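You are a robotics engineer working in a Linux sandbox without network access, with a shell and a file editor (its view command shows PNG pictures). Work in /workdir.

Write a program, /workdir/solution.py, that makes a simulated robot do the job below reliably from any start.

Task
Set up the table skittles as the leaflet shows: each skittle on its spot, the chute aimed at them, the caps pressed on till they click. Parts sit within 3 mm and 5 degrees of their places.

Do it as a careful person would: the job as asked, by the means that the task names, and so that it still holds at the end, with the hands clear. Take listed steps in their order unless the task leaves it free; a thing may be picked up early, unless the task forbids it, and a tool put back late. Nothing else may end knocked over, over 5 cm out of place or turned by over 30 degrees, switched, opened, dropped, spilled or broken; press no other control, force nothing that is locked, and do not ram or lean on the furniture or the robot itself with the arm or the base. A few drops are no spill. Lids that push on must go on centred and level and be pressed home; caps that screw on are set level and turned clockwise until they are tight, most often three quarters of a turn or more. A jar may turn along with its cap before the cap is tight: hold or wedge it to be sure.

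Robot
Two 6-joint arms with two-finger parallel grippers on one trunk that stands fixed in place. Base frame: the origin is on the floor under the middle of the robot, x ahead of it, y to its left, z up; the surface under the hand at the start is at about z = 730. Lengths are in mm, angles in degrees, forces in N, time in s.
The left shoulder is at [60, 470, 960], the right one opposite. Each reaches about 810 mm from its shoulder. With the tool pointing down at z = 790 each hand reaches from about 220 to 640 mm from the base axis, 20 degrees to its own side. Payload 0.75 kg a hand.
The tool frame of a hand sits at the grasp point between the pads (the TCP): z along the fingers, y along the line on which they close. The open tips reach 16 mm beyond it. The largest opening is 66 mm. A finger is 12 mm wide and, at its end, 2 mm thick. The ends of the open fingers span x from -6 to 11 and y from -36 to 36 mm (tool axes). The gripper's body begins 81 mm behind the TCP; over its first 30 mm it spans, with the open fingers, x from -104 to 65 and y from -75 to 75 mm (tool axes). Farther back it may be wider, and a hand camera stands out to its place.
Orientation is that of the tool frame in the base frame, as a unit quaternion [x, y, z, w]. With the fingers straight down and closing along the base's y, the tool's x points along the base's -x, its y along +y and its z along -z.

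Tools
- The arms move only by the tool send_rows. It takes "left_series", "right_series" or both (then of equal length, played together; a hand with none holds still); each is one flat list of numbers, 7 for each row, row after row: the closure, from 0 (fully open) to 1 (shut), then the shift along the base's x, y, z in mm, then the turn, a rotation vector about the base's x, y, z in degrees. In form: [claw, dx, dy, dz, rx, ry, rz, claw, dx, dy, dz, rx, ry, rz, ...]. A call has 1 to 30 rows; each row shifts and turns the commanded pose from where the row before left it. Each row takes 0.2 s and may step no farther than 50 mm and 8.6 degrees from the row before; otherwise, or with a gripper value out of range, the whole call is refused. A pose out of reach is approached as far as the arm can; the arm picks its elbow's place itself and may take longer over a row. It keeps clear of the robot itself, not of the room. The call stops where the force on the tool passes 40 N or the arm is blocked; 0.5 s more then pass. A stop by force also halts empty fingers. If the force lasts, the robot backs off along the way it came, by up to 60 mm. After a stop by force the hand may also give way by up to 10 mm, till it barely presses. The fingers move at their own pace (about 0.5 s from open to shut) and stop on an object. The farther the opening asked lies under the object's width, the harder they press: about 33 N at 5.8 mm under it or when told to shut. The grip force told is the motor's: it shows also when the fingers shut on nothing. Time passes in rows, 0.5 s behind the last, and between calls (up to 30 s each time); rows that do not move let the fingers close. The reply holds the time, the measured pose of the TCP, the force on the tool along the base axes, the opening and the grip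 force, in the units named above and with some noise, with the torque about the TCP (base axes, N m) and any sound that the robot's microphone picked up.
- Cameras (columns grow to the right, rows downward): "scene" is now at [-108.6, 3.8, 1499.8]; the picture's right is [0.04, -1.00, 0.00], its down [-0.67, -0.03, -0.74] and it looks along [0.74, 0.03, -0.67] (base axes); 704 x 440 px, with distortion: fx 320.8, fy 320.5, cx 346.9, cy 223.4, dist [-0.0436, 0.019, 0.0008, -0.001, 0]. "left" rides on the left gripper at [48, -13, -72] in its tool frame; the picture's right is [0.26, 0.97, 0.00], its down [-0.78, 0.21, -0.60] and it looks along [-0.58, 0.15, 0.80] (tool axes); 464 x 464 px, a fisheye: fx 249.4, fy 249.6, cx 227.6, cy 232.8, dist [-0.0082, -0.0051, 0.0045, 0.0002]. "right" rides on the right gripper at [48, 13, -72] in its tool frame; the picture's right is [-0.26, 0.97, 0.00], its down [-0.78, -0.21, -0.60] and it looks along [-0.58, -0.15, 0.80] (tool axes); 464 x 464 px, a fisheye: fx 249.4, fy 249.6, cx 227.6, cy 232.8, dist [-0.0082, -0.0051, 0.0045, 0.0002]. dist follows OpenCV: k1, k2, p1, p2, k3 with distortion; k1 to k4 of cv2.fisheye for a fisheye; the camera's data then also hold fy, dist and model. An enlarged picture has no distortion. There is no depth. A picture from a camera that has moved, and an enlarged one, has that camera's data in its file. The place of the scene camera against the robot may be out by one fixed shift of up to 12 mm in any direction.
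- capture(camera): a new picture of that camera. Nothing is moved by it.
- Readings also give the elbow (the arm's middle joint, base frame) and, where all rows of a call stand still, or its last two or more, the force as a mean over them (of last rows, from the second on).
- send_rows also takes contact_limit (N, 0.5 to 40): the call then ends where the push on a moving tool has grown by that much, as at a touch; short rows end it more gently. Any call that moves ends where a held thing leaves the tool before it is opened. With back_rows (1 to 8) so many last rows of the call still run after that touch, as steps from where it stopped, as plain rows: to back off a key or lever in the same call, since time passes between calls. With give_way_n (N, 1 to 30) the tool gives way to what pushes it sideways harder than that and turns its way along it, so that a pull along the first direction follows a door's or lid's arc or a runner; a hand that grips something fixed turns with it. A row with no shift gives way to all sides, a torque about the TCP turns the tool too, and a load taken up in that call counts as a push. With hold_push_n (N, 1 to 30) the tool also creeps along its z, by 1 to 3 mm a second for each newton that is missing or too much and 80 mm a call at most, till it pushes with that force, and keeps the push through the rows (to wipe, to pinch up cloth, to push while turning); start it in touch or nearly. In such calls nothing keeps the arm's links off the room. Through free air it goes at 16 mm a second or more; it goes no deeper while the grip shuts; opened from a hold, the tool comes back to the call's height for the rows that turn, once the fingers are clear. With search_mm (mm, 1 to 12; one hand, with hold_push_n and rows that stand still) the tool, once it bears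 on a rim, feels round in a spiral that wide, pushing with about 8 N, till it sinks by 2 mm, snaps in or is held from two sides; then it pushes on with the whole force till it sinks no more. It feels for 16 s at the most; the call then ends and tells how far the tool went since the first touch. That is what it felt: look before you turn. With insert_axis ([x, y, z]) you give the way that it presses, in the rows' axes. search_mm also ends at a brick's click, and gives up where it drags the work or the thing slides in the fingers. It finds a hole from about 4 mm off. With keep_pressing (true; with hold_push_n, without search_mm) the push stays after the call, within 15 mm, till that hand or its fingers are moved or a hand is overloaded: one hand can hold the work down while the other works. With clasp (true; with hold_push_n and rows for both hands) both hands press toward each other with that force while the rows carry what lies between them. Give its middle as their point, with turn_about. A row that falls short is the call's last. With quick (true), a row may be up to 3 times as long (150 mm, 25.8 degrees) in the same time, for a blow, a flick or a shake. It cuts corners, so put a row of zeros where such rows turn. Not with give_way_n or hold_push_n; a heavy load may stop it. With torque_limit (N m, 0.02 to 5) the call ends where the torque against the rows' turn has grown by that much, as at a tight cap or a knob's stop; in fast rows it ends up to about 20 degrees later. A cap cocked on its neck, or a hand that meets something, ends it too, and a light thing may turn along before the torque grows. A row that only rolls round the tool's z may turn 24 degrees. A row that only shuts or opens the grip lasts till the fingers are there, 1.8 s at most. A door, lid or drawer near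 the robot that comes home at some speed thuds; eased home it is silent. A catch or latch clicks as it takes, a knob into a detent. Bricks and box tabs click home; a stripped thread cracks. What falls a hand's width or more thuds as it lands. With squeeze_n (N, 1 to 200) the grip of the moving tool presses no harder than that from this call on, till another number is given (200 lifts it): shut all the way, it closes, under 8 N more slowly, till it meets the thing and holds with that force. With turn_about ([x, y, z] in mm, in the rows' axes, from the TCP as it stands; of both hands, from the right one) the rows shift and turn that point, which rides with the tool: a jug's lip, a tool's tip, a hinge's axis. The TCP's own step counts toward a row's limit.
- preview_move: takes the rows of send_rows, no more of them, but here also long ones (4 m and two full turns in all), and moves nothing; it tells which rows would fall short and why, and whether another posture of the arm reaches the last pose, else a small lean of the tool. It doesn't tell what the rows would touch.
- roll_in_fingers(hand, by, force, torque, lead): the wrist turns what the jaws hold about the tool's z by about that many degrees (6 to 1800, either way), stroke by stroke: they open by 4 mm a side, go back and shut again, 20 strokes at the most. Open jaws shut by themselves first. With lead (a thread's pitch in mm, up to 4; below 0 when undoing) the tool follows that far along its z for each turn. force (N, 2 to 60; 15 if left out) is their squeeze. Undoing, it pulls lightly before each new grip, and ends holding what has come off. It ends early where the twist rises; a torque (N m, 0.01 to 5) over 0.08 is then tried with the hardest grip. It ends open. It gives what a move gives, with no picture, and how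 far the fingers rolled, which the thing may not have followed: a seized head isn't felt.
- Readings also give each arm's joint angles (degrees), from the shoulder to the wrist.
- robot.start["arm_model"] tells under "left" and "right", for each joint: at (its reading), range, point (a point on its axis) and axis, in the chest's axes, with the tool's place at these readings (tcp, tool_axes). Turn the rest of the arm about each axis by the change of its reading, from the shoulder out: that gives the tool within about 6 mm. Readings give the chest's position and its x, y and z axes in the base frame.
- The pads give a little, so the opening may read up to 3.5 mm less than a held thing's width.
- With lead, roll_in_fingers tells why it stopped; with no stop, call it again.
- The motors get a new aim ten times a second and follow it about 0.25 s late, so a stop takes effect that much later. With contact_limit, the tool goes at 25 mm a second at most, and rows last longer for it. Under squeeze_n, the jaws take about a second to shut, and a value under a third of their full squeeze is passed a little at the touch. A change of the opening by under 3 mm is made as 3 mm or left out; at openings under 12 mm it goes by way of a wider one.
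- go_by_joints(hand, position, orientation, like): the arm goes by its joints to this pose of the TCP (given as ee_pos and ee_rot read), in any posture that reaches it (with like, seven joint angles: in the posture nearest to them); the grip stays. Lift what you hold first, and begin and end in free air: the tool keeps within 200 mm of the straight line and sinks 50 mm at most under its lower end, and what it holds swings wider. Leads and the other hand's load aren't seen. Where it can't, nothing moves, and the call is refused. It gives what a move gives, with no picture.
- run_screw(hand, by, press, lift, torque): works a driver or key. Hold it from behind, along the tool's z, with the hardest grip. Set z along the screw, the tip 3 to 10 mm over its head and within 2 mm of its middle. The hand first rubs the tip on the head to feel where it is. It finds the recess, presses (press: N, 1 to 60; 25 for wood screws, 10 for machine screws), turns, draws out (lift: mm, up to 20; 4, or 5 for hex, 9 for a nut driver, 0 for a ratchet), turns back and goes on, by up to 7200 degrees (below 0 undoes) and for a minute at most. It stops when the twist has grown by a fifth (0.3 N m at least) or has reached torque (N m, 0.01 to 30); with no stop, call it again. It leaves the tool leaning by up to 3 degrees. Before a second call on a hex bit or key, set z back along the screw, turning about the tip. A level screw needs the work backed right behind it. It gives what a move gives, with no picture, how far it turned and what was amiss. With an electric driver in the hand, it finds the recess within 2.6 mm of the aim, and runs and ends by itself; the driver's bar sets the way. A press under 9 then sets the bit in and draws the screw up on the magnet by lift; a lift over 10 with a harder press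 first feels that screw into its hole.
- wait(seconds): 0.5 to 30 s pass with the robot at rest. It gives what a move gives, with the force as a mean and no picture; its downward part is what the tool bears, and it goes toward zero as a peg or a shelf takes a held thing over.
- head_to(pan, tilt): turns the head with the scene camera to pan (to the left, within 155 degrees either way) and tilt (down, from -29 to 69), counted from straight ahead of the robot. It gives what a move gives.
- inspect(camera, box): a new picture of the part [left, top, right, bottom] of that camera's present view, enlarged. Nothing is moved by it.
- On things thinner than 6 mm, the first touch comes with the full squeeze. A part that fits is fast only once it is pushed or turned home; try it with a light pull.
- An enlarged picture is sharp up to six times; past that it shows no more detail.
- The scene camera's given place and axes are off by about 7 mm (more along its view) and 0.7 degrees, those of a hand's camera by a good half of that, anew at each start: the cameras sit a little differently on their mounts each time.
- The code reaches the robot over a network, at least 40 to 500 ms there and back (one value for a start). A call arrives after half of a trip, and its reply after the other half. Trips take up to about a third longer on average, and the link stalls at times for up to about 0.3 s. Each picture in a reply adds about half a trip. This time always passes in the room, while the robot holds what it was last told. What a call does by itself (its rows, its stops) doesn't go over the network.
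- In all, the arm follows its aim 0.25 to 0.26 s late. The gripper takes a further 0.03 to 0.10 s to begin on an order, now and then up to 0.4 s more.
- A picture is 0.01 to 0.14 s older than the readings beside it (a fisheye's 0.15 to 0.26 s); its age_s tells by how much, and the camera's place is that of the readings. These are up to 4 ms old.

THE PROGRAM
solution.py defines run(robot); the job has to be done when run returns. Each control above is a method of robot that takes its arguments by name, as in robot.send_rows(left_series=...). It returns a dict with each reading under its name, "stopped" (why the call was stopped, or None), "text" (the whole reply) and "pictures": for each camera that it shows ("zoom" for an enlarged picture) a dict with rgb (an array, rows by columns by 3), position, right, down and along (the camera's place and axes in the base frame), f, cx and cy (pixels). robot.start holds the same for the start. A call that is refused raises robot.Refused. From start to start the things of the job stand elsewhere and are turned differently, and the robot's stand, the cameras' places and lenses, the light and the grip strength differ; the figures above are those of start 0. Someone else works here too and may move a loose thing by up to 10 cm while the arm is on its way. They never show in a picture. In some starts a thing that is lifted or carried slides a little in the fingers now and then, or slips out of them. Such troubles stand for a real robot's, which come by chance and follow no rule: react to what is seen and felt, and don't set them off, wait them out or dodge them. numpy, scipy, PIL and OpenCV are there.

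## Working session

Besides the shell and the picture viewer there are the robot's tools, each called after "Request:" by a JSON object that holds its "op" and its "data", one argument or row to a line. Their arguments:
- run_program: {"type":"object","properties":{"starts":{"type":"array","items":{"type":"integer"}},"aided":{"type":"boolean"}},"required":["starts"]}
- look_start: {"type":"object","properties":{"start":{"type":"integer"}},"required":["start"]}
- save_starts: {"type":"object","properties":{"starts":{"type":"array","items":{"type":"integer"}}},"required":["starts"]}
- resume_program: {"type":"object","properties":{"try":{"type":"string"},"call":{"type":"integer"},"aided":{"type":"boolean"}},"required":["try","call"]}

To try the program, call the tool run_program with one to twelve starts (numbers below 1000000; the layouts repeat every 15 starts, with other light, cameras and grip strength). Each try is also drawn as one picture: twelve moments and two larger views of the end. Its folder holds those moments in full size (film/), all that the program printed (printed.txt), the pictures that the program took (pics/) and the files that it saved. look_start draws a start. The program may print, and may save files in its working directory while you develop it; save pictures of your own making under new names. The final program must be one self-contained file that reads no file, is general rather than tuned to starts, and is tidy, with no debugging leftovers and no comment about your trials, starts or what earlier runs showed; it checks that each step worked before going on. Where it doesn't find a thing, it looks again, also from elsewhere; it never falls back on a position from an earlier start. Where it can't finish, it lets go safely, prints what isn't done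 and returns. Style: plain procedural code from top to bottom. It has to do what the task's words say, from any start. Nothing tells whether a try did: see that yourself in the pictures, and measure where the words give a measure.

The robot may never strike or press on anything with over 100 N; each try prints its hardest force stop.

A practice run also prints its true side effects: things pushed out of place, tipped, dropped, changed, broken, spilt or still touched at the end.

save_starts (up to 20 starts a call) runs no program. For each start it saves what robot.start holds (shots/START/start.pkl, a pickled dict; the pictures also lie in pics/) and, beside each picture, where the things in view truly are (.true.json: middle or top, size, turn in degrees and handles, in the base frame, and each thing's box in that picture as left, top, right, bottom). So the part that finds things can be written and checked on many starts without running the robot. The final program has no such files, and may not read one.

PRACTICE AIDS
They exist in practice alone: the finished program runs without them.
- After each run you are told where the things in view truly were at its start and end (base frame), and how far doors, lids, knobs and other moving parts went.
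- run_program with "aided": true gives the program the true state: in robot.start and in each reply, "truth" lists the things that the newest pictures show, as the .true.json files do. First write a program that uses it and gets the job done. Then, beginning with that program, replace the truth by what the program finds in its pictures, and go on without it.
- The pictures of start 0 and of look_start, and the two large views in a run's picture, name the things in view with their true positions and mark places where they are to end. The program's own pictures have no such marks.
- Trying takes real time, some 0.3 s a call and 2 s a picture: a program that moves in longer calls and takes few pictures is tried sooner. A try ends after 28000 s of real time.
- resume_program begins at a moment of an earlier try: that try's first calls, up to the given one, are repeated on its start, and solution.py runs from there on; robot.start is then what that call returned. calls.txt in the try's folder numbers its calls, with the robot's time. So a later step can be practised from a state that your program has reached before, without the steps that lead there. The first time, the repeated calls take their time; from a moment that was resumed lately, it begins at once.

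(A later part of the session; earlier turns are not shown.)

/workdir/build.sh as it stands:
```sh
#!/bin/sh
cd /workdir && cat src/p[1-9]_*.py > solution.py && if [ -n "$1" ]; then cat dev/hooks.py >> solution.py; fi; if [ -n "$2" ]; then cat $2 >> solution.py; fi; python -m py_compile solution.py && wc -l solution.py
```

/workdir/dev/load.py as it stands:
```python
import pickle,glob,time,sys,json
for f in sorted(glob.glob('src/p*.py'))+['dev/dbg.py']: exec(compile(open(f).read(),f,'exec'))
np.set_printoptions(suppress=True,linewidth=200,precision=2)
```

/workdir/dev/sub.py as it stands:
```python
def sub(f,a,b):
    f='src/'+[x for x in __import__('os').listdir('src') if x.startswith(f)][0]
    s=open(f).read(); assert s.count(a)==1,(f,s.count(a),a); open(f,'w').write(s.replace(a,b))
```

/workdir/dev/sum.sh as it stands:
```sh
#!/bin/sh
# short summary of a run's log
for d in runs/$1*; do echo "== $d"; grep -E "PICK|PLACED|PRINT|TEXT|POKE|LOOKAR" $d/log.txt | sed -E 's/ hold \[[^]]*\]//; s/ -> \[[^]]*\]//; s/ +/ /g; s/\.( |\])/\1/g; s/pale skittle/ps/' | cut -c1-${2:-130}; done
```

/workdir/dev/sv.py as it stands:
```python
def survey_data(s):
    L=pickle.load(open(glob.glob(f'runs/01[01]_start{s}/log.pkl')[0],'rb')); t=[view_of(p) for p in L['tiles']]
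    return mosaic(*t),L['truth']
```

```bash
cd /workdir; cat src/p8*
```

```text
# ---------------------------------------------------------------- picking and placing

PINCH = frame((PAD, 0, 8))
SPIRAL = [0.9 * s * np.array([np.cos(4 * s), np.sin(4 * s), 0]) for s in np.sqrt(np.maximum(np.arange(15) - 1, 0))]
BEARING = 5.0  # the upward force, in N, that tells of a touch


def clearance(kind, T, tool):
    """How far the tool must rise for its finger tips to be above a part at T."""
    skin = jaws_for(kind, inv(T) @ tool)['hand']
    return put(T, np.vstack(KINDS[kind]['shape']['corners']))[:, 2].max() - put(tool, skin)[:, 2].min() + 3


def see_load(view, fingers, arm):
    """Measures how the held part sits in the fingers: as it was gripped, unless the picture tells of a slide."""
    load, tool = arm['load'], fingers[1]
    shape, to_camera = KINDS[load['kind']]['shape'], inv(view['T']) @ tool

    def follow(held, doubt):
        pinch = inv(held) @ PINCH
        prior = spread(doubt * np.array([1, 0.5, 1, 1.2, 1.2, 0.8]), pinch)
        if 'skittle' in load['kind']:  # its head follows the closing fingers while its foot stays
            prior = prior / 4 + spread((0.3, 0.3, 0.3, 2, 2, 2), frame(R=pinch[:3, :3]))
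        found = track(view, shape, to_camera @ held, prior, [(fingers[0], to_camera)], 5)
        change = untwist(inv(to_camera @ held) @ found['T'])
        return {**found, 'T': inv(to_camera) @ found['T'], 'surprise': change @ np.linalg.solve(prior, change)}

    found = follow(load['gripped'], load['doubt'])
    slid = load['doubt'] > 1 or found['surprise'] > 12
    if found['surprise'] > 12:
        found = follow(found['T'], 3)
    if found['share'] < (0.5 if load['kind'] == 'cap' else 0.85):
        slides = lattice(np.arange(-15, 16, 1.5), [0], np.arange(-6, 16, 1.5))
        guesses, hidden = [], silhouettes(view, [fingers])
        for angle in np.arange(-39, 40, 3) * DEG:
            poses = PINCH @ frame(slides, rot(1, angle)) @ inv(PINCH) @ load['gripped']
            scores = sweep(view, shape, tool @ poses, 1, hidden)
            guesses.append((scores.max(), poses[scores.argmax()]))
        other = follow(max(guesses, key=lambda guess: guess[0])[1], 3)
        if other['share'] > found['share'] + 0.12:
            found, slid = other, True
    if arm['opening'] < 6 or found['share'] < 0.4:
        raise Trouble(f"the {load['kind']} is not in the fingers as it should be")
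    load.update(held=found['T'], doubt=1, gripped=found['T'] if slid else load['gripped'])


def load_pose(arm):
    return tool_pose(arm, arm['q']) @ arm['load']['held']


def holding(arm, to, height):
    """The tool pose at which the held part is this high above the pose `to`."""
    return shifted(to, height * UP) @ inv(arm['load']['held'])


def load_astray(arm, to):
    return astray(arm['load']['kind'], load_pose(arm), to)


def below_load(arm, to):
    """The pose `to`, shifted sideways to lie right under the held part."""
    return shifted(to, (load_pose(arm) - to)[:3, 3] * [1, 1, 0])


def still_fits(arm, to, space):
    """Whether the hand can bring its load to the pose `to`, however that has slid in the fingers."""
    slide = untwist(inv(PINCH) @ arm['load']['held'] @ arm['load']['hold'] @ PINCH)
    if norm(slide[:3]) < 4 and norm(slide[3:]) < 5 * DEG:
        return True
    return np.isfinite(hand_cost(arm, holding(arm, to, 2)[None], arm['load']['jaws']['hand'], space)[0])


def rivals(world, part):
    """Other poses of a loose part that look much like its own from afar."""
    about, T = KINDS[part['kind']], part['T']
    if part['kind'] == 'cap' and not part['slot']:
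        poses = frame(ground_under(world, middle_of(part)), rot(2, np.arange(0, 360, 20) * DEG))
        return [poses[0] @ about['rests'][0], *poses @ about['rests'][1]]
    return [] if about['round'] else list(T @ frame(lattice(np.arange(-105.0, 106, 14), [0], [0])))


def sight_part(view, world, part, T, others, reach):
    """A part's pose as a hand's camera sees it, if that is about T."""
    kind, shape = part['kind'], KINDS[part['kind']]['shape']
    found, *fits = [fit(view, shape, guess, (5, 5, 0.7, 0.3, 0.3, 3), others, reach) for guess in (T, *rivals(world, {**part, 'T': T}))]
    best = max([found, *fits], key=lambda other: other['share'] - 0.04 * (other is not found) - (other['sight'] < 0.5 * found['sight']))
    if best['share'] < 0.62 or not shows_colour(view, shape, best['T'], others):
        refute(world, part)
        search_close(view, world, others[-1], middle_of(part))
        raise Trouble(f'the {kind} is not where it was seen')
    if norm((best['T'] - T)[:3, 3]) > 14 or best['T'][:3, 2] @ T[:3, 2] < np.cos(15 * DEG):
        part.update(T=settled(world, kind, best['T']), hidden=True)
        raise Trouble(f'the {kind} lies otherwise than it seemed')
    return best['T']


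def home_in(robot, arm, world, part, start):
    """Brings the open fingers to just over a part, steering by the hand's camera.

    Gives the part's pose as this hand sees it, and how high above the tool pose for it the hand is.
    """
    kind, T, grip = part['kind'], part['T'], inv(part['T']) @ start
    clear = clearance(kind, T, start) + 3
    arm['claw'] = 1 - jaws_for(kind, grip)['opening'] / 66
    travel(robot, arm, shifted(start, (clear + 22) * UP), space_of(world))
    for reach in (11, 5):
        view, fingers = look(robot, arm)
        T = sight_part(view, world, part, T, [*bodies(world, part), fingers], reach)
        if reach == 11:
            lower(robot, arm, shifted(T @ grip, clear * UP), 22)
    for _ in range(4):
        if norm((tool_pose(arm, arm['q']) - T @ grip)[:2, 3]) < 3:
            break
        lower(robot, arm, shifted(T @ grip, clear * UP), 10)
    return T, clear


def pick(robot, world, part, leg):
    """Grips a part and lifts it."""
    arm, kind, jaws = leg['arm'], part['kind'], jaws_for(part['kind'], leg['hold'])
    T, clear = home_in(robot, arm, world, part, leg['start'])
    tool = T @ inv(part['T']) @ leg['start']
    for attempt in range(5):
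        lower(robot, arm, tool, 10 if attempt else clear, learn=0.4)
        if norm((tool_pose(arm, arm['q']) - tool)[:3, 3] * [1, 1, 0.8]) < 1.8 + 0.3 * attempt:
            break
    part.update(hidden=False, slot=None)
    set_fingers(robot, arm, 0)
    if not jaws['width'] - 9 < arm['opening'] < jaws['width'] + 6:
        raise Trouble(f'the grip missed the {kind}')
    miss = untwist(inv(tool_pose(arm, arm['q']) @ PINCH) @ tool @ PINCH) * [1, 0, 1, 0, 1, 0]
    held = PINCH @ twist(miss) @ inv(PINCH) @ inv(leg['hold'])
    doubt = 3 if abs(tool[2, 1]) > 0.2 or fallen(part) else 1
    arm['load'] = {'kind': kind, 'jaws': jaws, 'hold': leg['hold'], 'held': held, 'gripped': held, 'doubt': doubt}
    rise(robot, arm, 20)
    see_load(*look(robot, arm), arm)


def sink(robot, arm, to, height, drop, learn=0.0):
    """Lowers the held part by `drop` to this height above `to`, or till it bears on something.

    Gives how far to the side of `to` it ends, and how far above.
    """
    lower(robot, arm, holding(arm, to, height), drop, learn=learn)
    for extra in (2, 4, 6):
        if load_astray(arm, to)[1] < height + 1.5 or arm['force'][2] > BEARING:
            break
        lower(robot, arm, holding(arm, to, height - extra), 0, learn=0)
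    return load_astray(arm, to)


def touch_down(robot, arm, to, drop, tolerance):
    """Lowers the held part till it stands at `to`; lifts it again where it came down too far to the side."""
    for attempt in range(8):
        side, above = sink(robot, arm, to, -0.7, 13 if attempt else drop, 0.4)
        if side < tolerance + 0.12 * attempt and above < 3 + 0.5 * attempt:
            return
    raise Trouble(f"the {arm['load']['kind']} does not come down")


def see_place(robot, arm, world, part, to):
    """Looks at the held part and at the board; gives the pose `to` on the board as this hand must aim at it."""
    view, fingers = look(robot, arm)
    see_load(view, fingers, arm)
    others = [*bodies(world, part)[1:], fingers, (KINDS[part['kind']]['shape'], load_pose(arm))]
    found = fit(view, BOARD, world['board'], (4, 4, 1.5, 0.5, 0.5, 1), others, 8, to[:3, 3])
    if found['share'] < 0.45 and found['sight'] > 0.03:
        raise Trouble('the board is not where it was seen')
    return found['T'] @ inv(world['board']) @ to


def stand(robot, arm, world, part, to, aim):
    """Sets the held part on its spot, and again if the camera shows it beside that."""
    for attempt in range(4):
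        touch_down(robot, arm, aim, 13 if attempt else 10, 1.1)
        aim = see_place(robot, arm, world, part, to)
        if load_astray(arm, aim)[0] < 1.3 + 0.15 * attempt:
            break
    return aim


def thread(robot, arm, world, part, to, aim, entry):
    """Lowers the held part on its pins. Where it stands on their tips, it tries beside that, in a spiral."""
    for offset in SPIRAL:
        lower(robot, arm, holding(arm, shifted(aim, offset), entry + 6), 10, learn=0.4)
        sink(robot, arm, shifted(aim, offset), entry - 7, 13)
        aim = see_place(robot, arm, world, part, to)
        above, stalls = load_astray(arm, aim)[1], 0
        while above < entry - 4.5:
            if above < 2.2 + stalls or stalls > 2:
                return aim
            height = max(above - 16, -0.7)
            sink(robot, arm, aim if stalls % 2 else below_load(arm, aim), height, above - height)
            aim = see_place(robot, arm, world, part, to)
            stalls += load_astray(arm, aim)[1] > above - 2.5
            above = load_astray(arm, aim)[1]
    raise Trouble(f"the {part['kind']} does not find its pins")


def press_home(robot, arm, T):
    """Presses a cap at T with the tips of the shut fingers, harder step by step, till it snaps."""
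    R = tool_pose(arm, arm['goal'])[:3, :3]
    tip = (PAD + np.clip(-20 * R[2, 0], -4, 4), 0, 16)
    tool = frame(put(T, KINDS['cap']['shape']['high'] * UP), R) @ inv(frame(tip))
    set_fingers(robot, arm, 0)
    arm['load'] = {'kind': 'cap', 'held': inv(tool) @ T}
    try:
        lower(robot, arm, holding(arm, T, 9), 10)
        touch_down(robot, arm, T, 10, 1.6)
        T, idle, push = below_load(arm, T), arm['force'], np.zeros(3)
        for force in np.arange(6, 50, 3.5):
            if arm['snapped'] or arm['force'][2] > 34:
                break
            push = np.r_[push[:2] + 0.3 * (arm['force'] - idle)[:2], -force]
            bear(robot, arm, holding(arm, T, load_astray(arm, T)[1] - 1.5), push)
        bear(robot, arm, holding(arm, T, load_astray(arm, T)[1]), np.zeros(3))
    finally:
        arm['load'] = None
    rise(robot, arm, 25)
    if not arm['snapped']:
        raise Trouble('the cap does not click')


def press_again(robot, arms, world, part):
    """Returns to a cap that sits on its pin but has not clicked."""
    space, holds = space_of(world, part), KINDS['cap']['grips']
    arm = arms[min(arms, key=lambda hand: norm(middle_of(part) - shoulder(hand)))]
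    costs, poses = options(arm, 'cap', part['T'], holds, space)
    start = poses[(costs + 3 * poses[:, 2, 2] + world['variety'] * np.random.random(len(holds))).argmin()]
    press_home(robot, arm, home_in(robot, arm, world, part, start)[0])


def release(robot, arm, to):
    kind = arm['load']['kind']
    set_fingers(robot, arm, arm['load']['jaws']['opening'])
    arm['load'] = None
    rise(robot, arm, clearance(kind, to, tool_pose(arm, arm['goal'])) + 10)


def set_down(robot, arm, part, to, space):
    """Sets the held part down on bare ground, which rights it if it has swung too far in the fingers."""
    travel(robot, arm, holding(arm, to, 25), space)
    see_load(*look(robot, arm), arm)
    if not still_fits(arm, to, space):
        arm['load']['held'] = inv(arm['load']['hold'])
    try:
        touch_down(robot, arm, to, 25, 5)
    finally:
        part['T'] = below_load(arm, to)
        release(robot, arm, to)


def put_in(robot, arm, world, part, to, slot, space):
    """Sets the held part in its slot, lets go and checks how it sits."""
    kind, entry = part['kind'], slot['entry']
    for height in (entry + 30, entry + 10):
        if not still_fits(arm, to, space):
            raise Trouble(f'the {kind} has slid in the fingers')
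        if height > entry + 10:
            travel(robot, arm, holding(arm, to, height), space)
        else:
            lower(robot, arm, holding(arm, aim, height), 20)
        aim = see_place(robot, arm, world, part, to)
    aim = thread(robot, arm, world, part, to, aim, entry) if entry else stand(robot, arm, world, part, to, aim)
    part['T'] = to
    release(robot, arm, aim)
    view, fingers = look(robot, arm)
    shape, shift = KINDS[kind]['shape'], aim @ inv(to)
    others = [(other, shift @ T) for other, T in bodies(world, part)] + [fingers]
    board = fit(view, BOARD, others[0][1], (3, 3, 1.5, 0.5, 0.5, 1), [*others[1:], (shape, aim)], 5, aim[:3, 3])['T']
    found = fit(view, shape, board @ inv(world['board']) @ to, (3, 3, 0.2, 0.2, 0.2, 2), [(BOARD, board), *others[1:]], 5)
    part['T'] = world['board'] @ inv(board) @ found['T']
    if found['share'] < (0.75 if kind == 'cap' else 0.5) or astray(kind, part['T'], to)[0] > (2.6 if entry else 2.0):
        raise Trouble(f'the {kind} does not sit in its place')
    part['slot'] = slot
    if kind == 'cap' and not arm['snapped']:
        press_home(robot, arm, found['T'])


def move(robot, arms, world, part, leg, target, slot):
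    """Brings a part to its slot, in several legs if need be, or out of the way if there is no target."""
    space = space_of(world, part)
    for _ in range(6):
        arm = leg['arm']
        pick(robot, world, part, leg)
        if leg['arrives']:
            return put_in(robot, arm, world, part, leg['to'], slot, space)
        set_down(robot, arm, part, leg['to'], space)
        leg = None if target is None else plan(arms, world, part, target, space)[1]
        if not leg:
            return
        if leg['arm'] is not arm:
            park(robot, arm, world)


def put_aside(robot, arm, world, part):
    """Sets a part that the hand still holds down on bare ground."""
    kind, space, load = part['kind'], space_of(world, part), arm['load']
    rise(robot, arm, 50)
    see_load(*look(robot, arm), arm)
    spare = stations(world, kind, KINDS[kind]['rests'], space)
    for hold in (inv(load['held']), load['hold']):
        ends = [options(arm, kind, T, hold[None], space) for T in spare]
        prices = [cost[0] + 3 * (lean(T) > 0.1) for (cost, _), T in zip(ends, spare)]
        if np.isfinite(prices).any():
            load['held'] = inv(hold)
            return set_down(robot, arm, part, ends[np.argmin(prices)][1][0] @ inv(hold), space)
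    raise Trouble(f'there is no room for the {kind}')


def let_go(robot, arm):
    arm['load'] = None
    if arm['claw'] == 1 and arm['opening'] > 6:
        set_fingers(robot, arm, min(arm['opening'] + 16, 66))
```

```bash
cd /workdir; export OMP_NUM_THREADS=1 OPENBLAS_NUM_THREADS=1; python - <<'E'
exec(open('dev/sub.py').read())
sub('p8',"if other['share'] > found['share'] + 0.12:","if other['share'] > found['share'] + 0.08 and other['count'] > 1.15 * found['count']:")
E
./build.sh dev; time python dev/t14.py 0 1 2 3 4 5 6 7 8 9 10 11 12 13 14 2>&1 | tail -40
```

```text
1842 solution.py
0 t 18 board 0.88 miss [] [] shift [ 7.33 16.33] raw dev 2.2 affine res 1.1 minshare 0.92 [[269, -251], [387, -376], [502, -388], [368, -438]]
1 t 17 board 0.89 miss [] [] shift [-1.52 -6.71] raw dev 1.4 affine res 0.8 minshare 0.90 [[373, -408], [422, -370], [491, -522], [381, -294]]
2 t 19 board 0.85 miss [] [] shift [-15.25   0.35] raw dev 3.7 affine res 1.2 minshare 0.96 [[298, -524], [322, -362], [518, -450], [378, -406]]
3 t 17 board 0.85 miss [] [] shift [-5.33 -3.  ] raw dev 5.9 affine res 1.5 minshare 0.78 [[256, -395], [484, -423], [543, -541], [627, -352]]
4 t 19 board 0.80 miss [] [] shift [11.33  3.45] raw dev 2.2 affine res 0.6 minshare 0.96 [[425, -427], [487, -372], [456, -336], [531, -328]]
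5 t 17 board 0.88 miss [] [] shift [-4.94 -2.04] raw dev 2.5 affine res 1.5 minshare 0.82 [[300, -351], [474, -350], [388, -398], [658, -388]]
6 t 20 board 0.90 miss [] [] shift [-0.14  6.86] raw dev 5.0 affine res 1.3 minshare 0.92 [[373, -355], [518, -467], [517, -359], [522, -409]]
7 t 21 board 0.86 miss [] [] shift [  8.02 -18.98] raw dev 8.2 affine res 0.8 minshare 0.61 [[344, -228], [530, -379], [456, -381], [642, -453]]
8 t 21 board 0.86 miss [] [] shift [-6.92  0.62] raw dev 2.3 affine res 0.8 minshare 0.92 [[346, -355], [428, -369], [477, -535], [286, -282]]
9 t 21 board 0.89 miss [] [] shift [-7.92 12.77] raw dev 2.2 affine res 0.7 minshare 0.96 [[342, -504], [378, -404], [517, -375], [483, -346]]
10 t 18 board 0.88 miss [] [] shift [5.01 1.66] raw dev 6.1 affine res 1.0 minshare 0.86 [[374, -515], [432, -385], [528, -371], [305, -370]]
11 t 18 board 0.83 miss [] [] shift [-4.84  5.3 ] raw dev 3.3 affine res 1.3 minshare 0.97 [[345, -424], [361, -363], [515, -461], [462, -346]]
12 t 17 board 0.88 miss [] [] shift [-11.07 -10.24] raw dev 8.6 affine res 0.9 minshare 0.94 [[254, -255], [382, -360], [510, -423], [229, -295]]
13 t 17 board 0.89 miss [] [] shift [-5.23  3.22] raw dev 2.7 affine res 0.9 minshare 0.82 [[383, -393], [544, -495], [488, -527], [624, -330]]
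14 t 18 board 0.84 miss [] [] shift [-8.   -0.67] raw dev 2.3 affine res 1.0 minshare 0.95 [[296, -363], [354, -379], [367, -497], [407, -478]]
real	4m43.171s
user	4m42.350s
sys	0m0.364s
```

```bash
cd /workdir; ls runs | tail -8; tail -3 solution.py
```

```text
019_start1
019_start2
020_start3
020_start4
020_start5
020_start6
020_start7
020_start8
    try: _run(Spy(robot))
    finally:
        flush_view(); pickle.dump((DBG['state'], DBG.get('cal')), open('state.pkl', 'wb'))
```

Request:
{"op": "run_program", "data": {
  "starts": [9,10,11,12,13,14,18,19]
}}

```text
start 9: the program crashed; ended at 1307 s after 670 calls; force stops 14, the hardest at 59 N; side effects: none; picture: runs/021_start9/film.png
truly, at the start (base frame, mm): skittle board middle [523.0, -71.0, 759.0], turned -88.0 degrees; side rail middle [661.0, 55.0, 745.0], turned -90.0 degrees; side rail middle [666.0, -226.0, 745.0], turned -86.0 degrees; green back board middle [279.0, -387.0, 755.0], turned -96.0 degrees; red chute middle [749.0, 365.0, 762.0], turned -36.0 degrees; pale skittle middle [436.0, 213.0, 766.0], turned -83.0 degrees; pale skittle middle [498.0, 213.0, 766.0], turned -179.0 degrees; pale skittle middle [516.0, 303.0, 766.0], turned -140.0 degrees; pale skittle middle [564.0, 222.0, 766.0], turned 9.0 degrees; red skittle middle [637.0, 213.0, 766.0], turned 23.0 degrees; pale skittle middle [606.0, 326.0, 766.0], turned -25.0 degrees; pale skittle middle [298.0, 94.0, 766.0], turned -90.0 degrees; pale skittle middle [321.0, 267.0, 766.0], turned -93.0 degrees; pale skittle middle [306.0, 186.0, 766.0], turned -74.0 degrees; cream ball middle [658.0, -372.0, 744.0], turned -89.0 degrees; cream ball middle [692.0, -428.0, 744.0], turned -120.0 degrees
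truly, at the end (base frame, mm): skittle board middle [524.0, -72.0, 759.0], turned -88.0 degrees; side rail middle [613.0, -178.0, 763.0], turned 92.0 degrees; side rail middle [445.0, -184.0, 763.0], turned -88.0 degrees; green back board middle [279.0, -387.0, 755.0], turned -96.0 degrees; red chute middle [749.0, 365.0, 762.0], turned -36.0 degrees; pale skittle middle [436.0, 213.0, 766.0], turned -83.0 degrees; pale skittle middle [498.0, 213.0, 766.0], turned -179.0 degrees; pale skittle middle [516.0, 303.0, 766.0], turned -140.0 degrees; pale skittle middle [564.0, 222.0, 766.0], turned 9.0 degrees; red skittle middle [637.0, 213.0, 766.0], turned 23.0 degrees; pale skittle middle [606.0, 326.0, 766.0], turned -25.0 degrees; pale skittle middle [298.0, 94.0, 766.0], turned -90.0 degrees; pale skittle middle [321.0, 267.0, 766.0], turned -93.0 degrees; pale skittle middle [306.0, 186.0, 766.0], turned -74.0 degrees; cream ball middle [658.0, -372.0, 744.0], turned -89.0 degrees; cream ball middle [692.0, -428.0, 744.0], turned -120.0 degrees
opped: stopped in row 1 (right hand): the force on the tool passed its limit at 48 N (the readings are from after the stop); the commanded pose is now the measured one
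the right arm was stopped: stopped in row 1 (right hand): the force on the tool passed its limit at 44 N (the readings are from after the stop); the commanded pose is now the measured one
the right arm was stopped: stopped in row 1 (right hand): the force on the tool passed its limit at 54 N (the readings are from after the stop); the commanded pose is now the measured one
the right arm was stopped: stopped in row 1 (right hand): the force on the tool passed its limit at 59 N (the readings are from after the stop); the commanded pose is now the measured one
the right arm was stopped: stopped in row 1 (right hand): the force on the tool passed its limit at 44 N (the readings are from after the stop); the commanded pose is now the measured one
the right arm was stopped: stopped in row 1 (right hand): the force on the tool passed its limit at 49 N (the readings are from after the stop); the commanded pose is now the measured one
the cap does not come down
the cap does not find its pins
the right arm was stopped: stopped in row 5 (right hand): the force on the tool passed its limit at 41 N (the readings are from after the stop); the commanded pose is now the measured one
the right arm was stopped: stopped in row 1 (right hand): the force on the tool passed its limit at 49 N (the readings are from after the stop); the commanded pose is now the measured one
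the right arm was stopped: stopped in row 5 (right hand): the force on the tool passed its limit at 40 N (the readings are from after the stop); the commanded pose is now the measured one
the right arm was stopped: stopped in row 1 (right hand): the force on the tool passed its limit at 45 N (the readings are from after the stop); the commanded pose is now the measured one
the right arm was stopped: stopped in row 5 (right hand): the force on the tool passed its limit at 42 N (the readings are from after the stop); the commanded pose is now the measured one
the right arm was stopped: stopped in row 5 (right hand): the force on the tool passed its limit at 40 N (the readings are from after the stop); the commanded pose is now the measured one
the right arm was stopped: stopped in row 5 (right hand): the force on the tool passed its limit at 40 N (the readings are from after the stop); the commanded pose is now the measured one
too many troubles

start 10: the program ran to its end; ended at 380 s after 111 calls; force stops 0; side effects: none; picture: runs/021_start10/film.png
truly, at the start (base frame, mm): skittle board middle [410.0, -90.0, 759.0], turned -102.0 degrees; side rail middle [599.0, 63.0, 745.0], turned -98.0 degrees; side rail middle [658.0, -187.0, 745.0], turned -85.0 degrees; green back board middle [735.0, -424.0, 755.0], turned 37.0 degrees; red chute middle [749.0, 352.0, 762.0], turned -84.0 degrees; pale skittle middle [515.0, 187.0, 766.0], turned -104.0 degrees; pale skittle middle [610.0, 322.0, 766.0], turned -165.0 degrees; pale skittle middle [515.0, 361.0, 766.0], turned 117.0 degrees; pale skittle middle [662.0, 163.0, 766.0], turned -41.0 degrees; red skittle middle [488.0, 233.0, 766.0], turned -36.0 degrees; pale skittle middle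 [656.0, 370.0, 766.0], turned -18.0 degrees; pale skittle middle [366.0, 202.0, 766.0], turned 24.0 degrees; pale skittle middle [408.0, 282.0, 766.0], turned 100.0 degrees; pale skittle middle [561.0, 403.0, 766.0], turned -91.0 degrees; cream ball middle [518.0, -446.0, 744.0], turned 77.0 degrees; cream ball middle [304.0, -459.0, 744.0], turned 150.0 degrees
truly, at the end (base frame, mm): skittle board middle [410.0, -90.0, 759.0], turned -102.0 degrees; side rail middle [599.0, 63.0, 745.0], turned -98.0 degrees; side rail middle [658.0, -187.0, 745.0], turned -85.0 degrees; green back board middle [735.0, -424.0, 755.0], turned 37.0 degrees; red chute middle [749.0, 352.0, 762.0], turned -84.0 degrees; pale skittle middle [515.0, 187.0, 766.0], turned -104.0 degrees; pale skittle middle [610.0, 322.0, 766.0], turned -165.0 degrees; pale skittle middle [515.0, 361.0, 766.0], turned 117.0 degrees; pale skittle middle [662.0, 163.0, 766.0], turned -41.0 degrees; red skittle middle [488.0, 233.0, 766.0], turned -36.0 degrees; pale skittle middle [656.0, 370.0, 766.0], turned -18.0 degrees; pale skittle middle [366.0, 202.0, 766.0], turned 24.0 degrees; pale skittle middle [408.0, 282.0, 766.0], turned 100.0 degrees; pale skittle middle [561.0, 403.0, 766.0], turned -91.0 degrees; cream ball middle [518.0, -446.0, 744.0], turned 77.0 degrees; cream ball middle [304.0, -459.0, 744.0], turned 150.0 degrees
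the right arm was stopped: stopped in row 18 (right hand): the arm was blocked (upper arm on something outside); the commanded pose is now the measured one
the right arm was stopped: stopped in row 18 (right hand): the arm was blocked (upper arm on something outside); the commanded pose is now the measured one
the right arm was stopped: stopped in row 15 (right hand): the arm was blocked (upper arm on something outside); the commanded pose is now the measured one
nothing is set up: the right hand's true place is not known

start 11: the program crashed; ended at 2995 s after 1261 calls; force stops 0; side effects: none; picture: runs/021_start11/film.png
truly, at the start (base frame, mm): skittle board middle [523.0, -63.0, 759.0], turned -91.0 degrees; side rail middle [660.0, 55.0, 745.0], turned -90.0 degrees; side rail middle [660.0, -195.0, 745.0], turned -90.0 degrees; green back board middle [710.0, -374.0, 755.0], turned 178.0 degrees; red chute middle [724.0, 261.0, 762.0], turned -61.0 degrees; pale skittle middle [581.0, 226.0, 766.0], turned -105.0 degrees; pale skittle middle [500.0, 188.0, 766.0], turned -96.0 degrees; pale skittle middle [441.0, 379.0, 766.0], turned -114.0 degrees; pale skittle middle [529.0, 298.0, 766.0], turned -114.0 degrees; red skittle middle [632.0, 334.0, 766.0], turned -147.0 degrees; pale skittle middle [537.0, 372.0, 766.0], turned -71.0 degrees; pale skittle middle [363.0, 172.0, 766.0], turned 77.0 degrees; pale skittle middle [421.0, 256.0, 766.0], turned -37.0 degrees; pale skittle middle [433.0, 334.0, 766.0], turned 164.0 degrees; cream ball middle [333.0, -131.0, 744.0], turned 65.0 degrees; cream ball middle [726.0, -314.0, 744.0], turned -88.0 degrees
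truly, at the end (base frame, mm): skittle board middle [522.0, -62.0, 759.0], turned -90.0 degrees; side rail middle [605.0, -173.0, 763.0], turned -90.0 degrees; side rail middle [438.0, -171.0, 763.0], turned -90.0 degrees; green back board middle [521.0, -268.0, 773.0], turned 180.0 degrees; red chute middle [522.0, 49.0, 780.0], turned -91.0 degrees; pale skittle middle [522.0, -121.0, 784.0], turned -163.0 degrees; pale skittle middle [579.0, -177.0, 784.0], turned 69.0 degrees; pale skittle middle [466.0, -177.0, 784.0], turned 66.0 degrees; pale skittle middle [494.0, -150.0, 784.0], turned 65.0 degrees; red skittle middle [522.0, -178.0, 784.0], turned -87.0 degrees; pale skittle middle [493.0, -206.0, 784.0], turned 110.0 degrees; pale skittle middle [551.0, -149.0, 784.0], turned -44.0 degrees; pale skittle middle [550.0, -206.0, 784.0], turned -172.0 degrees; pale skittle middle [522.0, -234.0, 784.0], turned -31.0 degrees; cream ball middle [652.0, -70.0, 744.0], turned 171.0 degrees; cream ball middle [722.0, 546.0, 744.0], turned -19.0 degrees
the cap is not where it was seen
the pale skittle does not sit in its place
the right arm cannot reach there
there is no room for the ball
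the right arm cannot reach there
there is no room for the ball
the ball does not come down
there is no room for the ball
no ball is within reach
no ball is within reach
no ball is within reach
no ball is within reach
no ball is within reach
no ball is within reach
no ball is within reach
no ball is within reach
no ball is within reach
no ball is within reach
no ball is within reach
no ball is within reach
no ball is within reach
too many troubles

start 12: the program ran to its end; ended at 3620 s after 1295 calls; force stops 0; side effects: none; picture: runs/021_start12/film.png
truly, at the start (base frame, mm): skittle board middle [415.0, -60.0, 759.0], turned -92.0 degrees; side rail middle [629.0, 91.0, 745.0], turned -95.0 degrees; side rail middle [567.0, -157.0, 745.0], turned -104.0 degrees; green back board middle [394.0, -490.0, 755.0], turned 3.0 degrees; red chute middle [678.0, 298.0, 762.0], turned 63.0 degrees; pale skittle middle [576.0, 142.0, 766.0], turned 106.0 degrees; pale skittle middle [343.0, 237.0, 766.0], turned -78.0 degrees; pale skittle middle [507.0, 307.0, 766.0], turned -89.0 degrees; pale skittle middle [549.0, 200.0, 766.0], turned -88.0 degrees; red skittle middle [503.0, 221.0, 766.0], turned -106.0 degrees; pale skittle middle [576.0, 276.0, 766.0], turned -107.0 degrees; pale skittle middle [443.0, 205.0, 766.0], turned -102.0 degrees; pale skittle middle [460.0, 262.0, 766.0], turned -14.0 degrees; pale skittle middle [293.0, 207.0, 766.0], turned -38.0 degrees; cream ball middle [749.0, -458.0, 744.0], turned -177.0 degrees; cream ball middle [573.0, -501.0, 744.0], turned -135.0 degrees
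truly, at the end (base frame, mm): skittle board middle [415.0, -60.0, 759.0], turned -92.0 degrees; side rail middle [496.0, -171.0, 763.0], turned 88.0 degrees; side rail middle [328.0, -168.0, 763.0], turned -92.0 degrees; green back board middle [409.0, -265.0, 773.0], turned -2.0 degrees; red chute middle [417.0, 51.0, 780.0], turned -91.0 degrees; pale skittle middle [468.0, -175.0, 784.0], turned -95.0 degrees; pale skittle middle [383.0, -145.0, 784.0], turned -51.0 degrees; pale skittle middle [382.0, -203.0, 784.0], turned 165.0 degrees; pale skittle middle [440.0, -147.0, 784.0], turned -30.0 degrees; red skittle middle [411.0, -174.0, 784.0], turned 86.0 degrees; pale skittle middle [355.0, -173.0, 784.0], turned -95.0 degrees; pale skittle middle [412.0, -116.0, 784.0], turned 151.0 degrees; pale skittle middle [410.0, -231.0, 784.0], turned 29.0 degrees; pale skittle middle [438.0, -204.0, 784.0], turned 4.0 degrees; cream ball middle [355.0, 12.0, 764.0], turned -167.0 degrees; cream ball middle [479.0, 9.0, 764.0], turned -38.0 degrees
the right arm was stopped: stopped in row 11 (right hand): the held thing left the tool; the commanded pose is now the measured one
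the cap is not in the fingers as it should be
the cap is not where it was seen
the cap is not where it was seen
the right arm was stopped: stopped in row 6 (right hand): the held thing left the tool; the commanded pose is now the measured one
the cap is not in the fingers as it should be
no cap is within reach
no cap is within reach
no cap is within reach
no cap is within reach
no cap is within reach
no cap is within reach
no cap is within reach
no cap is within reach
no cap is within reach
no cap is within reach
the pale skittle is not where it was seen
the pale skittle does not sit in its place
the pale skittle is not where it was seen
the pale skittle is not where it was seen
not done: cap

start 13: the program ran to its end; ended at 2526 s after 1019 calls; force stops 0; side effects: none; picture: runs/021_start13/film.png
truly, at the start (base frame, mm): skittle board middle [516.0, -86.0, 759.0], turned -91.0 degrees; side rail middle [657.0, 75.0, 745.0], turned -90.0 degrees; side rail middle [665.0, -195.0, 745.0], turned -94.0 degrees; green back board middle [756.0, -376.0, 755.0], turned -157.0 degrees; red chute middle [706.0, 307.0, 762.0], turned 62.0 degrees; pale skittle middle [403.0, 215.0, 766.0], turned -7.0 degrees; pale skittle middle [482.0, 253.0, 766.0], turned -143.0 degrees; pale skittle middle [504.0, 341.0, 766.0], turned -115.0 degrees; pale skittle middle [575.0, 199.0, 766.0], turned -115.0 degrees; red skittle middle [557.0, 243.0, 766.0], turned 95.0 degrees; pale skittle middle [604.0, 245.0, 766.0], turned -100.0 degrees; pale skittle middle [369.0, 49.0, 766.0], turned -77.0 degrees; pale skittle middle [286.0, 225.0, 766.0], turned -156.0 degrees; pale skittle middle [411.0, 261.0, 766.0], turned -29.0 degrees; cream ball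 middle [503.0, -441.0, 744.0], turned -65.0 degrees; cream ball middle [328.0, -320.0, 744.0], turned -148.0 degrees
truly, at the end (base frame, mm): skittle board middle [516.0, -86.0, 759.0], turned -91.0 degrees; side rail middle [597.0, -198.0, 763.0], turned 89.0 degrees; side rail middle [430.0, -194.0, 763.0], turned -91.0 degrees; green back board middle [512.0, -291.0, 773.0], turned 179.0 degrees; red chute middle [518.0, 25.0, 780.0], turned -91.0 degrees; pale skittle middle [515.0, -145.0, 784.0], turned -113.0 degrees; pale skittle middle [485.0, -173.0, 784.0], turned 36.0 degrees; pale skittle middle [456.0, -200.0, 784.0], turned 63.0 degrees; pale skittle middle [541.0, -174.0, 784.0], turned -72.0 degrees; red skittle middle [512.0, -202.0, 784.0], turned -116.0 degrees; pale skittle middle [542.0, -230.0, 784.0], turned -42.0 degrees; pale skittle middle [571.0, -203.0, 784.0], turned -19.0 degrees; pale skittle middle [485.0, -230.0, 784.0], turned 23.0 degrees; pale skittle middle [513.0, -258.0, 784.0], turned -150.0 degrees; cream ball middle [455.0, -14.0, 764.0], turned -63.0 degrees; cream ball middle [579.0, -17.0, 764.0], turned 28.0 degrees
the chute has slid in the fingers
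the pale skittle does not sit in its place
the board is not where it was seen
the board is not where it was seen
the pale skittle is not where it was seen
the board is not where it was seen
the board is not where it was seen
the skittles are set up

start 14: the program crashed; ended at 5170 s after 1741 calls; force stops 0; side effects: none; picture: runs/021_start14/film.png
truly, at the start (base frame, mm): skittle board middle [525.0, -70.0, 759.0], turned -90.0 degrees; side rail middle [660.0, 55.0, 745.0], turned -90.0 degrees; side rail middle [657.0, -199.0, 745.0], turned -92.0 degrees; green back board middle [740.0, -443.0, 755.0], turned 124.0 degrees; red chute middle [698.0, 300.0, 762.0], turned -2.0 degrees; pale skittle middle [522.0, 179.0, 766.0], turned -97.0 degrees; pale skittle middle [489.0, 285.0, 766.0], turned -106.0 degrees; pale skittle middle [442.0, 342.0, 766.0], turned 40.0 degrees; pale skittle middle [529.0, 233.0, 766.0], turned -90.0 degrees; red skittle middle [643.0, 219.0, 766.0], turned 84.0 degrees; pale skittle middle [577.0, 234.0, 766.0], turned 147.0 degrees; pale skittle middle [401.0, 33.0, 766.0], turned -132.0 degrees; pale skittle middle [322.0, 225.0, 766.0], turned -175.0 degrees; pale skittle middle [535.0, 295.0, 766.0], turned 2.0 degrees; cream ball middle [356.0, -225.0, 744.0], turned -113.0 degrees; cream ball middle [485.0, -362.0, 744.0], turned 9.0 degrees
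truly, at the end (base frame, mm): skittle board middle [526.0, -70.0, 759.0], turned -90.0 degrees; side rail middle [609.0, -180.0, 763.0], turned 90.0 degrees; side rail middle [442.0, -180.0, 763.0], turned -90.0 degrees; green back board middle [527.0, -274.0, 773.0], turned 0.0 degrees; red chute middle [527.0, 40.0, 780.0], turned -89.0 degrees; pale skittle middle [554.0, -155.0, 784.0], turned 9.0 degrees; pale skittle middle [526.0, -241.0, 784.0], turned -60.0 degrees; pale skittle middle [469.0, -185.0, 784.0], turned -138.0 degrees; pale skittle middle [525.0, -128.0, 784.0], turned 60.0 degrees; red skittle middle [526.0, -183.0, 784.0], turned 131.0 degrees; pale skittle middle [554.0, -212.0, 784.0], turned -46.0 degrees; pale skittle middle [582.0, -186.0, 784.0], turned -58.0 degrees; pale skittle middle [499.0, -156.0, 784.0], turned 95.0 degrees; pale skittle middle [497.0, -212.0, 784.0], turned -175.0 degrees; cream ball middle [588.0, 1.0, 764.0], turned 178.0 degrees; cream ball middle [586.0, -160.0, 762.0], turned -103.0 degrees
the left arm cannot reach there
the board is not where it was seen
the ball does not sit in its place
the ball is not where it was seen
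the right arm does not follow
there is no room for the ball
no ball is within reach
no ball is within reach
no ball is within reach
no ball is within reach
no ball is within reach
no ball is within reach
no ball is within reach
no ball is within reach
no ball is within reach
no ball is within reach
no ball is within reach
no ball is within reach
no ball is within reach
no ball is within reach
no ball is within reach
too many troubles

start 18: the program ran to its end; ended at 2534 s after 1317 calls; force stops 0; side effects: none; picture: runs/021_start18/film.png
truly, at the start (base frame, mm): skittle board middle [531.0, -76.0, 759.0], turned -90.0 degrees; side rail middle [739.0, 317.0, 745.0], turned -67.0 degrees; side rail middle [677.0, -202.0, 745.0], turned -91.0 degrees; green back board middle [713.0, -519.0, 755.0], turned -34.0 degrees; red chute middle [621.0, 342.0, 762.0], turned -96.0 degrees; pale skittle middle [622.0, 214.0, 766.0], turned -59.0 degrees; pale skittle middle [463.0, 182.0, 766.0], turned -97.0 degrees; pale skittle middle [507.0, 345.0, 766.0], turned -66.0 degrees; pale skittle middle [508.0, 244.0, 766.0], turned -116.0 degrees; red skittle middle [515.0, 291.0, 766.0], turned -102.0 degrees; pale skittle middle [537.0, 191.0, 766.0], turned -83.0 degrees; pale skittle middle [300.0, 19.0, 766.0], turned 89.0 degrees; pale skittle middle [323.0, 168.0, 766.0], turned 72.0 degrees; pale skittle middle [387.0, 192.0, 766.0], turned -62.0 degrees; cream ball middle [393.0, -215.0, 744.0], turned 101.0 degrees; cream ball middle [771.0, -396.0, 744.0], turned 130.0 degrees
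truly, at the end (base frame, mm): skittle board middle [533.0, -77.0, 759.0], turned -89.0 degrees; side rail middle [618.0, -186.0, 763.0], turned 91.0 degrees; side rail middle [450.0, -187.0, 763.0], turned -89.0 degrees; green back board middle [535.0, -281.0, 773.0], turned 1.0 degrees; red chute middle [533.0, 33.0, 780.0], turned -89.0 degrees; pale skittle middle [563.0, -221.0, 784.0], turned 36.0 degrees; pale skittle middle [533.0, -135.0, 784.0], turned 54.0 degrees; pale skittle middle [476.0, -191.0, 784.0], turned 115.0 degrees; pale skittle middle [505.0, -220.0, 784.0], turned 64.0 degrees; red skittle middle [533.0, -191.0, 784.0], turned 13.0 degrees; pale skittle middle [562.0, -163.0, 784.0], turned 37.0 degrees; pale skittle middle [590.0, -191.0, 784.0], turned -90.0 degrees; pale skittle middle [535.0, -248.0, 784.0], turned 28.0 degrees; pale skittle middle [506.0, -164.0, 784.0], turned -152.0 degrees; cream ball middle [594.0, -7.0, 764.0], turned 106.0 degrees; cream ball middle [470.0, -8.0, 764.0], turned 129.0 degrees
the board is not where it was seen
the right arm was stopped: stopped in row 6 (right hand): the held thing left the tool; the commanded pose is now the measured one
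the rail is not in the fingers as it should be
the board is not where it was seen
the board is not where it was seen
the board is not where it was seen
the cap does not find its pins
the left arm was stopped: stopped in row 13 (left hand): the held thing left the tool; the commanded pose is now the measured one
the chute is not in the fingers as it should be
the board is not where it was seen
the board is not where it was seen
the board is not where it was seen
the red skittle does not sit in its place
the red skittle does not sit in its place
the board is not where it was seen
the pale skittle does not sit in its place
the skittles are set up

start 19: the program crashed; ended at 2196 s after 1074 calls; force stops 0; side effects: alley pin is still touched; alley pin does not stay where it was left; picture: runs/021_start19/film.png
truly, at the start (base frame, mm): skittle board middle [518.0, -70.0, 759.0], turned -90.0 degrees; side rail middle [648.0, 66.0, 745.0], turned -93.0 degrees; side rail middle [650.0, -231.0, 745.0], turned -95.0 degrees; green back board middle [485.0, -526.0, 755.0], turned -30.0 degrees; red chute middle [732.0, 378.0, 762.0], turned -132.0 degrees; pale skittle middle [501.0, 195.0, 766.0], turned -82.0 degrees; pale skittle middle [578.0, 284.0, 766.0], turned -88.0 degrees; pale skittle middle [390.0, 302.0, 766.0], turned 163.0 degrees; pale skittle middle [594.0, 201.0, 766.0], turned -85.0 degrees; red skittle middle [676.0, 256.0, 766.0], turned 44.0 degrees; pale skittle middle [591.0, 397.0, 766.0], turned 177.0 degrees; pale skittle middle [372.0, 136.0, 766.0], turned 178.0 degrees; pale skittle middle [378.0, 193.0, 766.0], turned 160.0 degrees; pale skittle middle [330.0, 261.0, 766.0], turned 126.0 degrees; cream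 ball middle [294.0, -181.0, 744.0], turned 113.0 degrees; cream ball middle [663.0, -438.0, 744.0], turned -84.0 degrees
truly, at the end (base frame, mm): skittle board middle [519.0, -70.0, 759.0], turned -90.0 degrees; side rail middle [603.0, -180.0, 763.0], turned -90.0 degrees; side rail middle [435.0, -181.0, 763.0], turned 90.0 degrees; green back board middle [520.0, -275.0, 773.0], turned -179.0 degrees; red chute middle [518.0, 40.0, 780.0], turned -90.0 degrees; pale skittle middle [548.0, -157.0, 784.0], turned 68.0 degrees; pale skittle middle [578.0, 284.0, 766.0], turned -88.0 degrees; pale skittle middle [390.0, 302.0, 766.0], turned 163.0 degrees; pale skittle middle [518.0, -128.0, 784.0], turned -85.0 degrees; red skittle middle [676.0, 256.0, 766.0], turned 44.0 degrees; pale skittle middle [591.0, 397.0, 766.0], turned 177.0 degrees; pale skittle middle [576.0, -183.0, 784.0], turned 120.0 degrees; pale skittle middle [548.0, -212.0, 814.0], turned 142.0 degrees; pale skittle middle [330.0, 261.0, 766.0], turned 126.0 degrees; cream ball middle [294.0, -181.0, 744.0], turned 113.0 degrees; cream ball middle [663.0, -438.0, 744.0], turned -84.0 degrees
the right arm was stopped: stopped in row 20 (right hand): the held thing left the tool; the commanded pose is now the measured one
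the rail is not in the fingers as it should be
the board is not where it was seen
the board is not where it was seen
the board is not where it was seen
the board is not where it was seen
the board is not where it was seen
the board is not where it was seen
the board is not where it was seen
the board is not where it was seen
the board is not where it was seen
the cap does not find its pins
the board is not where it was seen
the board is not where it was seen
the board is not where it was seen
the board is not where it was seen
the right arm was stopped: stopped in row 30 (right hand): the held thing left the tool; the commanded pose is now the measured one
the board is not where it was seen
the board is not where it was seen
the board is not where it was seen
the board is not where it was seen
too many troubles
```

```bash
cd /workdir; dev/sum.sh 021_start10; cat runs/021_start10/log.txt | grep -v "fit " | tail -40 | cut -c1-200; tail -15 runs/021_start10/calls.txt | cut -c1-200
```

```text
== runs/021_start10
 61 210 TEXT ['the right upper arm leant on something, up to 53 N', 'hardest press of base, trunk or arm so far: 52 N', 'stopped i
 61 210 PRINT the right arm was stopped: stopped in row 18 (right hand): the arm was blocked (upper arm on something outside); the
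 62 216 TEXT ['the right upper arm leant on something, up to 34 N', 'hardest press of base, trunk or arm so far: 52 N'] None
 66 224 TEXT ['hardest press of base, trunk or arm so far: 52 N'] None
 67 225 TEXT ['hardest press of base, trunk or arm so far: 52 N'] None
 69 233 TEXT ['hardest press of base, trunk or arm so far: 52 N'] None
 70 239 TEXT ['hardest press of base, trunk or arm so far: 52 N'] None
 72 247 TEXT ['hardest press of base, trunk or arm so far: 52 N'] None
 73 252 TEXT ['hardest press of base, trunk or arm so far: 52 N'] None
 75 258 TEXT ['hardest press of base, trunk or arm so far: 52 N'] None
 77 265 TEXT ['hardest press of base, trunk or arm so far: 52 N'] None
 78 268 TEXT ['hardest press of base, trunk or arm so far: 52 N'] None
 80 275 TEXT ['hardest press of base, trunk or arm so far: 52 N'] None
 81 280 TEXT ['hardest press of base, trunk or arm so far: 52 N'] None
 83 287 TEXT ['hardest press of base, trunk or arm so far: 52 N'] None
 84 292 TEXT ['the right upper arm leant on something, up to 53 N', 'hardest press of base, trunk or arm so far: 53 N', 'stopped i
 84 292 PRINT the right arm was stopped: stopped in row 18 (right hand): the arm was blocked (upper arm on something outside); the
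 85 297 TEXT ['hardest press of base, trunk or arm so far: 53 N'] None
 89 306 TEXT ['hardest press of base, trunk or arm so far: 53 N'] None
 90 307 TEXT ['hardest press of base, trunk or arm so far: 53 N'] None
 92 314 TEXT ['hardest press of base, trunk or arm so far: 53 N'] None
 93 321 TEXT ['hardest press of base, trunk or arm so far: 53 N'] None
 95 328 TEXT ['hardest press of base, trunk or arm so far: 53 N'] None
 96 333 TEXT ['hardest press of base, trunk or arm so far: 53 N'] None
 98 340 TEXT ['hardest press of base, trunk or arm so far: 53 N'] None
 100 347 TEXT ['hardest press of base, trunk or arm so far: 53 N'] None
 101 350 TEXT ['hardest press of base, trunk or arm so far: 53 N'] None
 103 357 TEXT ['hardest press of base, trunk or arm so far: 53 N'] None
 104 362 TEXT ['hardest press of base, trunk or arm so far: 53 N'] None
 106 369 TEXT ['hardest press of base, trunk or arm so far: 53 N'] None
 107 373 TEXT ['the right upper arm leant on something, up to 50 N', 'hardest press of base, trunk or arm so far: 53 N', 'stopped 
 107 373 PRINT the right arm was stopped: stopped in row 15 (right hand): the arm was blocked (upper arm on something outside); th
 108 379 TEXT ['the right upper arm leant on something, up to 13 N', 'hardest press of base, trunk or arm so far: 53 N'] None
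 111 380 PRINT nothing is set up: the right hand's true place is not known
  73   252    TEXT ['hardest press of base, trunk or arm so far: 52 N'] None
  73   252    lower 15 miss [-0.5 -0.2 -0.6] rot 0.2 F [0.  0.5 2.5]
  75   258    TEXT ['hardest press of base, trunk or arm so far: 52 N'] None
  75   258    lower 15 miss [ 0.3 -0.5 -4. ] rot 0.7 F [0.4 1.7 0.8]
  77   265    TEXT ['hardest press of base, trunk or arm so far: 52 N'] None
  78   268    TEXT ['hardest press of base, trunk or arm so far: 52 N'] None
  78   268    lower 15 miss [-0.3  0.3  3.5] rot 0.6 F [1.3 0.9 2. ]
  80   275    TEXT ['hardest press of base, trunk or arm so far: 52 N'] None
  81   280    TEXT ['hardest press of base, trunk or arm so far: 52 N'] None
  81   280    lower 15 miss [-0.9  1.1  0.3] rot 0.3 F [0.7 0.7 1.8]
  82   280 CAL right [-0.1  0.2  0.1 -0.1 -1.5 -2.8] base [-2.1  1.6  1.5] [ 0.  -0.1 -0.2] tool [-0.5  1.1 -0.6] res [0.8 0.6 0.3 1.8 1.4 0.9] 0.36
  83   287    TEXT ['hardest press of base, trunk or arm so far: 52 N'] None
  84   292    TEXT ['the right upper arm leant on something, up to 53 N', 'hardest press of base, trunk or arm so far: 53 N', 'stopped in row 18 (right hand): the arm was blocked (upper arm on somethi
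  84   292 PRINT the right arm was stopped: stopped in row 18 (right hand): the arm was blocked (upper arm on something outside); the commanded pose is now the measured one
  85   297    TEXT ['hardest press of base, trunk or arm so far: 53 N'] None
  88   298 SURVEY [412.6 -87.8] -102.6 missing [] fallen [] filled 0
  89   306    TEXT ['hardest press of base, trunk or arm so far: 53 N'] None
  90   307    TEXT ['hardest press of base, trunk or arm so far: 53 N'] None
  90   307    lower 15 miss [-0.1 -0.5 -2.4] rot 0.3 F [0.5 0.6 0.9]
  92   314    TEXT ['hardest press of base, trunk or arm so far: 53 N'] None
  93   321    TEXT ['hardest press of base, trunk or arm so far: 53 N'] None
  93   321    lower 15 miss [-0.5  0.5  1.4] rot 0.3 F [1.5 0.1 1.9]
  95   328    TEXT ['hardest press of base, trunk or arm so far: 53 N'] None
  96   333    TEXT ['hardest press of base, trunk or arm so far: 53 N'] None
  96   333    lower 15 miss [-0.9  0.   0. ] rot 0.4 F [0.1 0.  1.5]
  98   340    TEXT ['hardest press of base, trunk or arm so far: 53 N'] None
  98   340    lower 15 miss [ 0.3 -1.8 -4.8] rot 0.4 F [0.6 0.9 1.5]
 100   347    TEXT ['hardest press of base, trunk or arm so far: 53 N'] None
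 101   350    TEXT ['hardest press of base, trunk or arm so far: 53 N'] None
 101   350    lower 15 miss [0.2 0.7 3.9] rot 0.5 F [ 0.7 -0.6  1.6]
 103   357    TEXT ['hardest press of base, trunk or arm so far: 53 N'] None
 104   362    TEXT ['hardest press of base, trunk or arm so far: 53 N'] None
 104   362    lower 15 miss [ 0.4 -0.2  0.3] rot 0.6 F [ 0.9 -0.3  0.8]
 105   362 CAL right [-0.1  0.2  0.  -0.1 -1.5 -2.9] base [-2.5  1.4  1.6] [-0.  -0.  -0.3] tool [-0.6  1.  -0.6] res [0.6 0.5 0.3 1.2 0.8 0.5] 0.27
 106   369    TEXT ['hardest press of base, trunk or arm so far: 53 N'] None
 107   373    TEXT ['the right upper arm leant on something, up to 50 N', 'hardest press of base, trunk or arm so far: 53 N', 'stopped in row 15 (right hand): the arm was blocked (upper arm on somethi
 107   373 PRINT the right arm was stopped: stopped in row 15 (right hand): the arm was blocked (upper arm on something outside); the commanded pose is now the measured one
 108   379    TEXT ['the right upper arm leant on something, up to 13 N', 'hardest press of base, trunk or arm so far: 53 N'] None
 111   380 SURVEY [412.6 -87.8] -102.6 missing [] fallen [] filled 0
 111   380 PRINT nothing is set up: the right hand's true place is not known
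97 333.2 s capture
98 339.8 s send_rows
99 339.9 s capture
100 346.8 s send_rows
101 349.6 s send_rows
102 349.8 s capture
103 356.8 s send_rows
104 362.0 s send_rows
105 362.1 s capture
106 369.1 s send_rows
107 373.0 s send_rows
108 378.8 s send_rows
109 379.7 s go_by_joints
110 379.8 s inspect
111 380.0 s inspect
```

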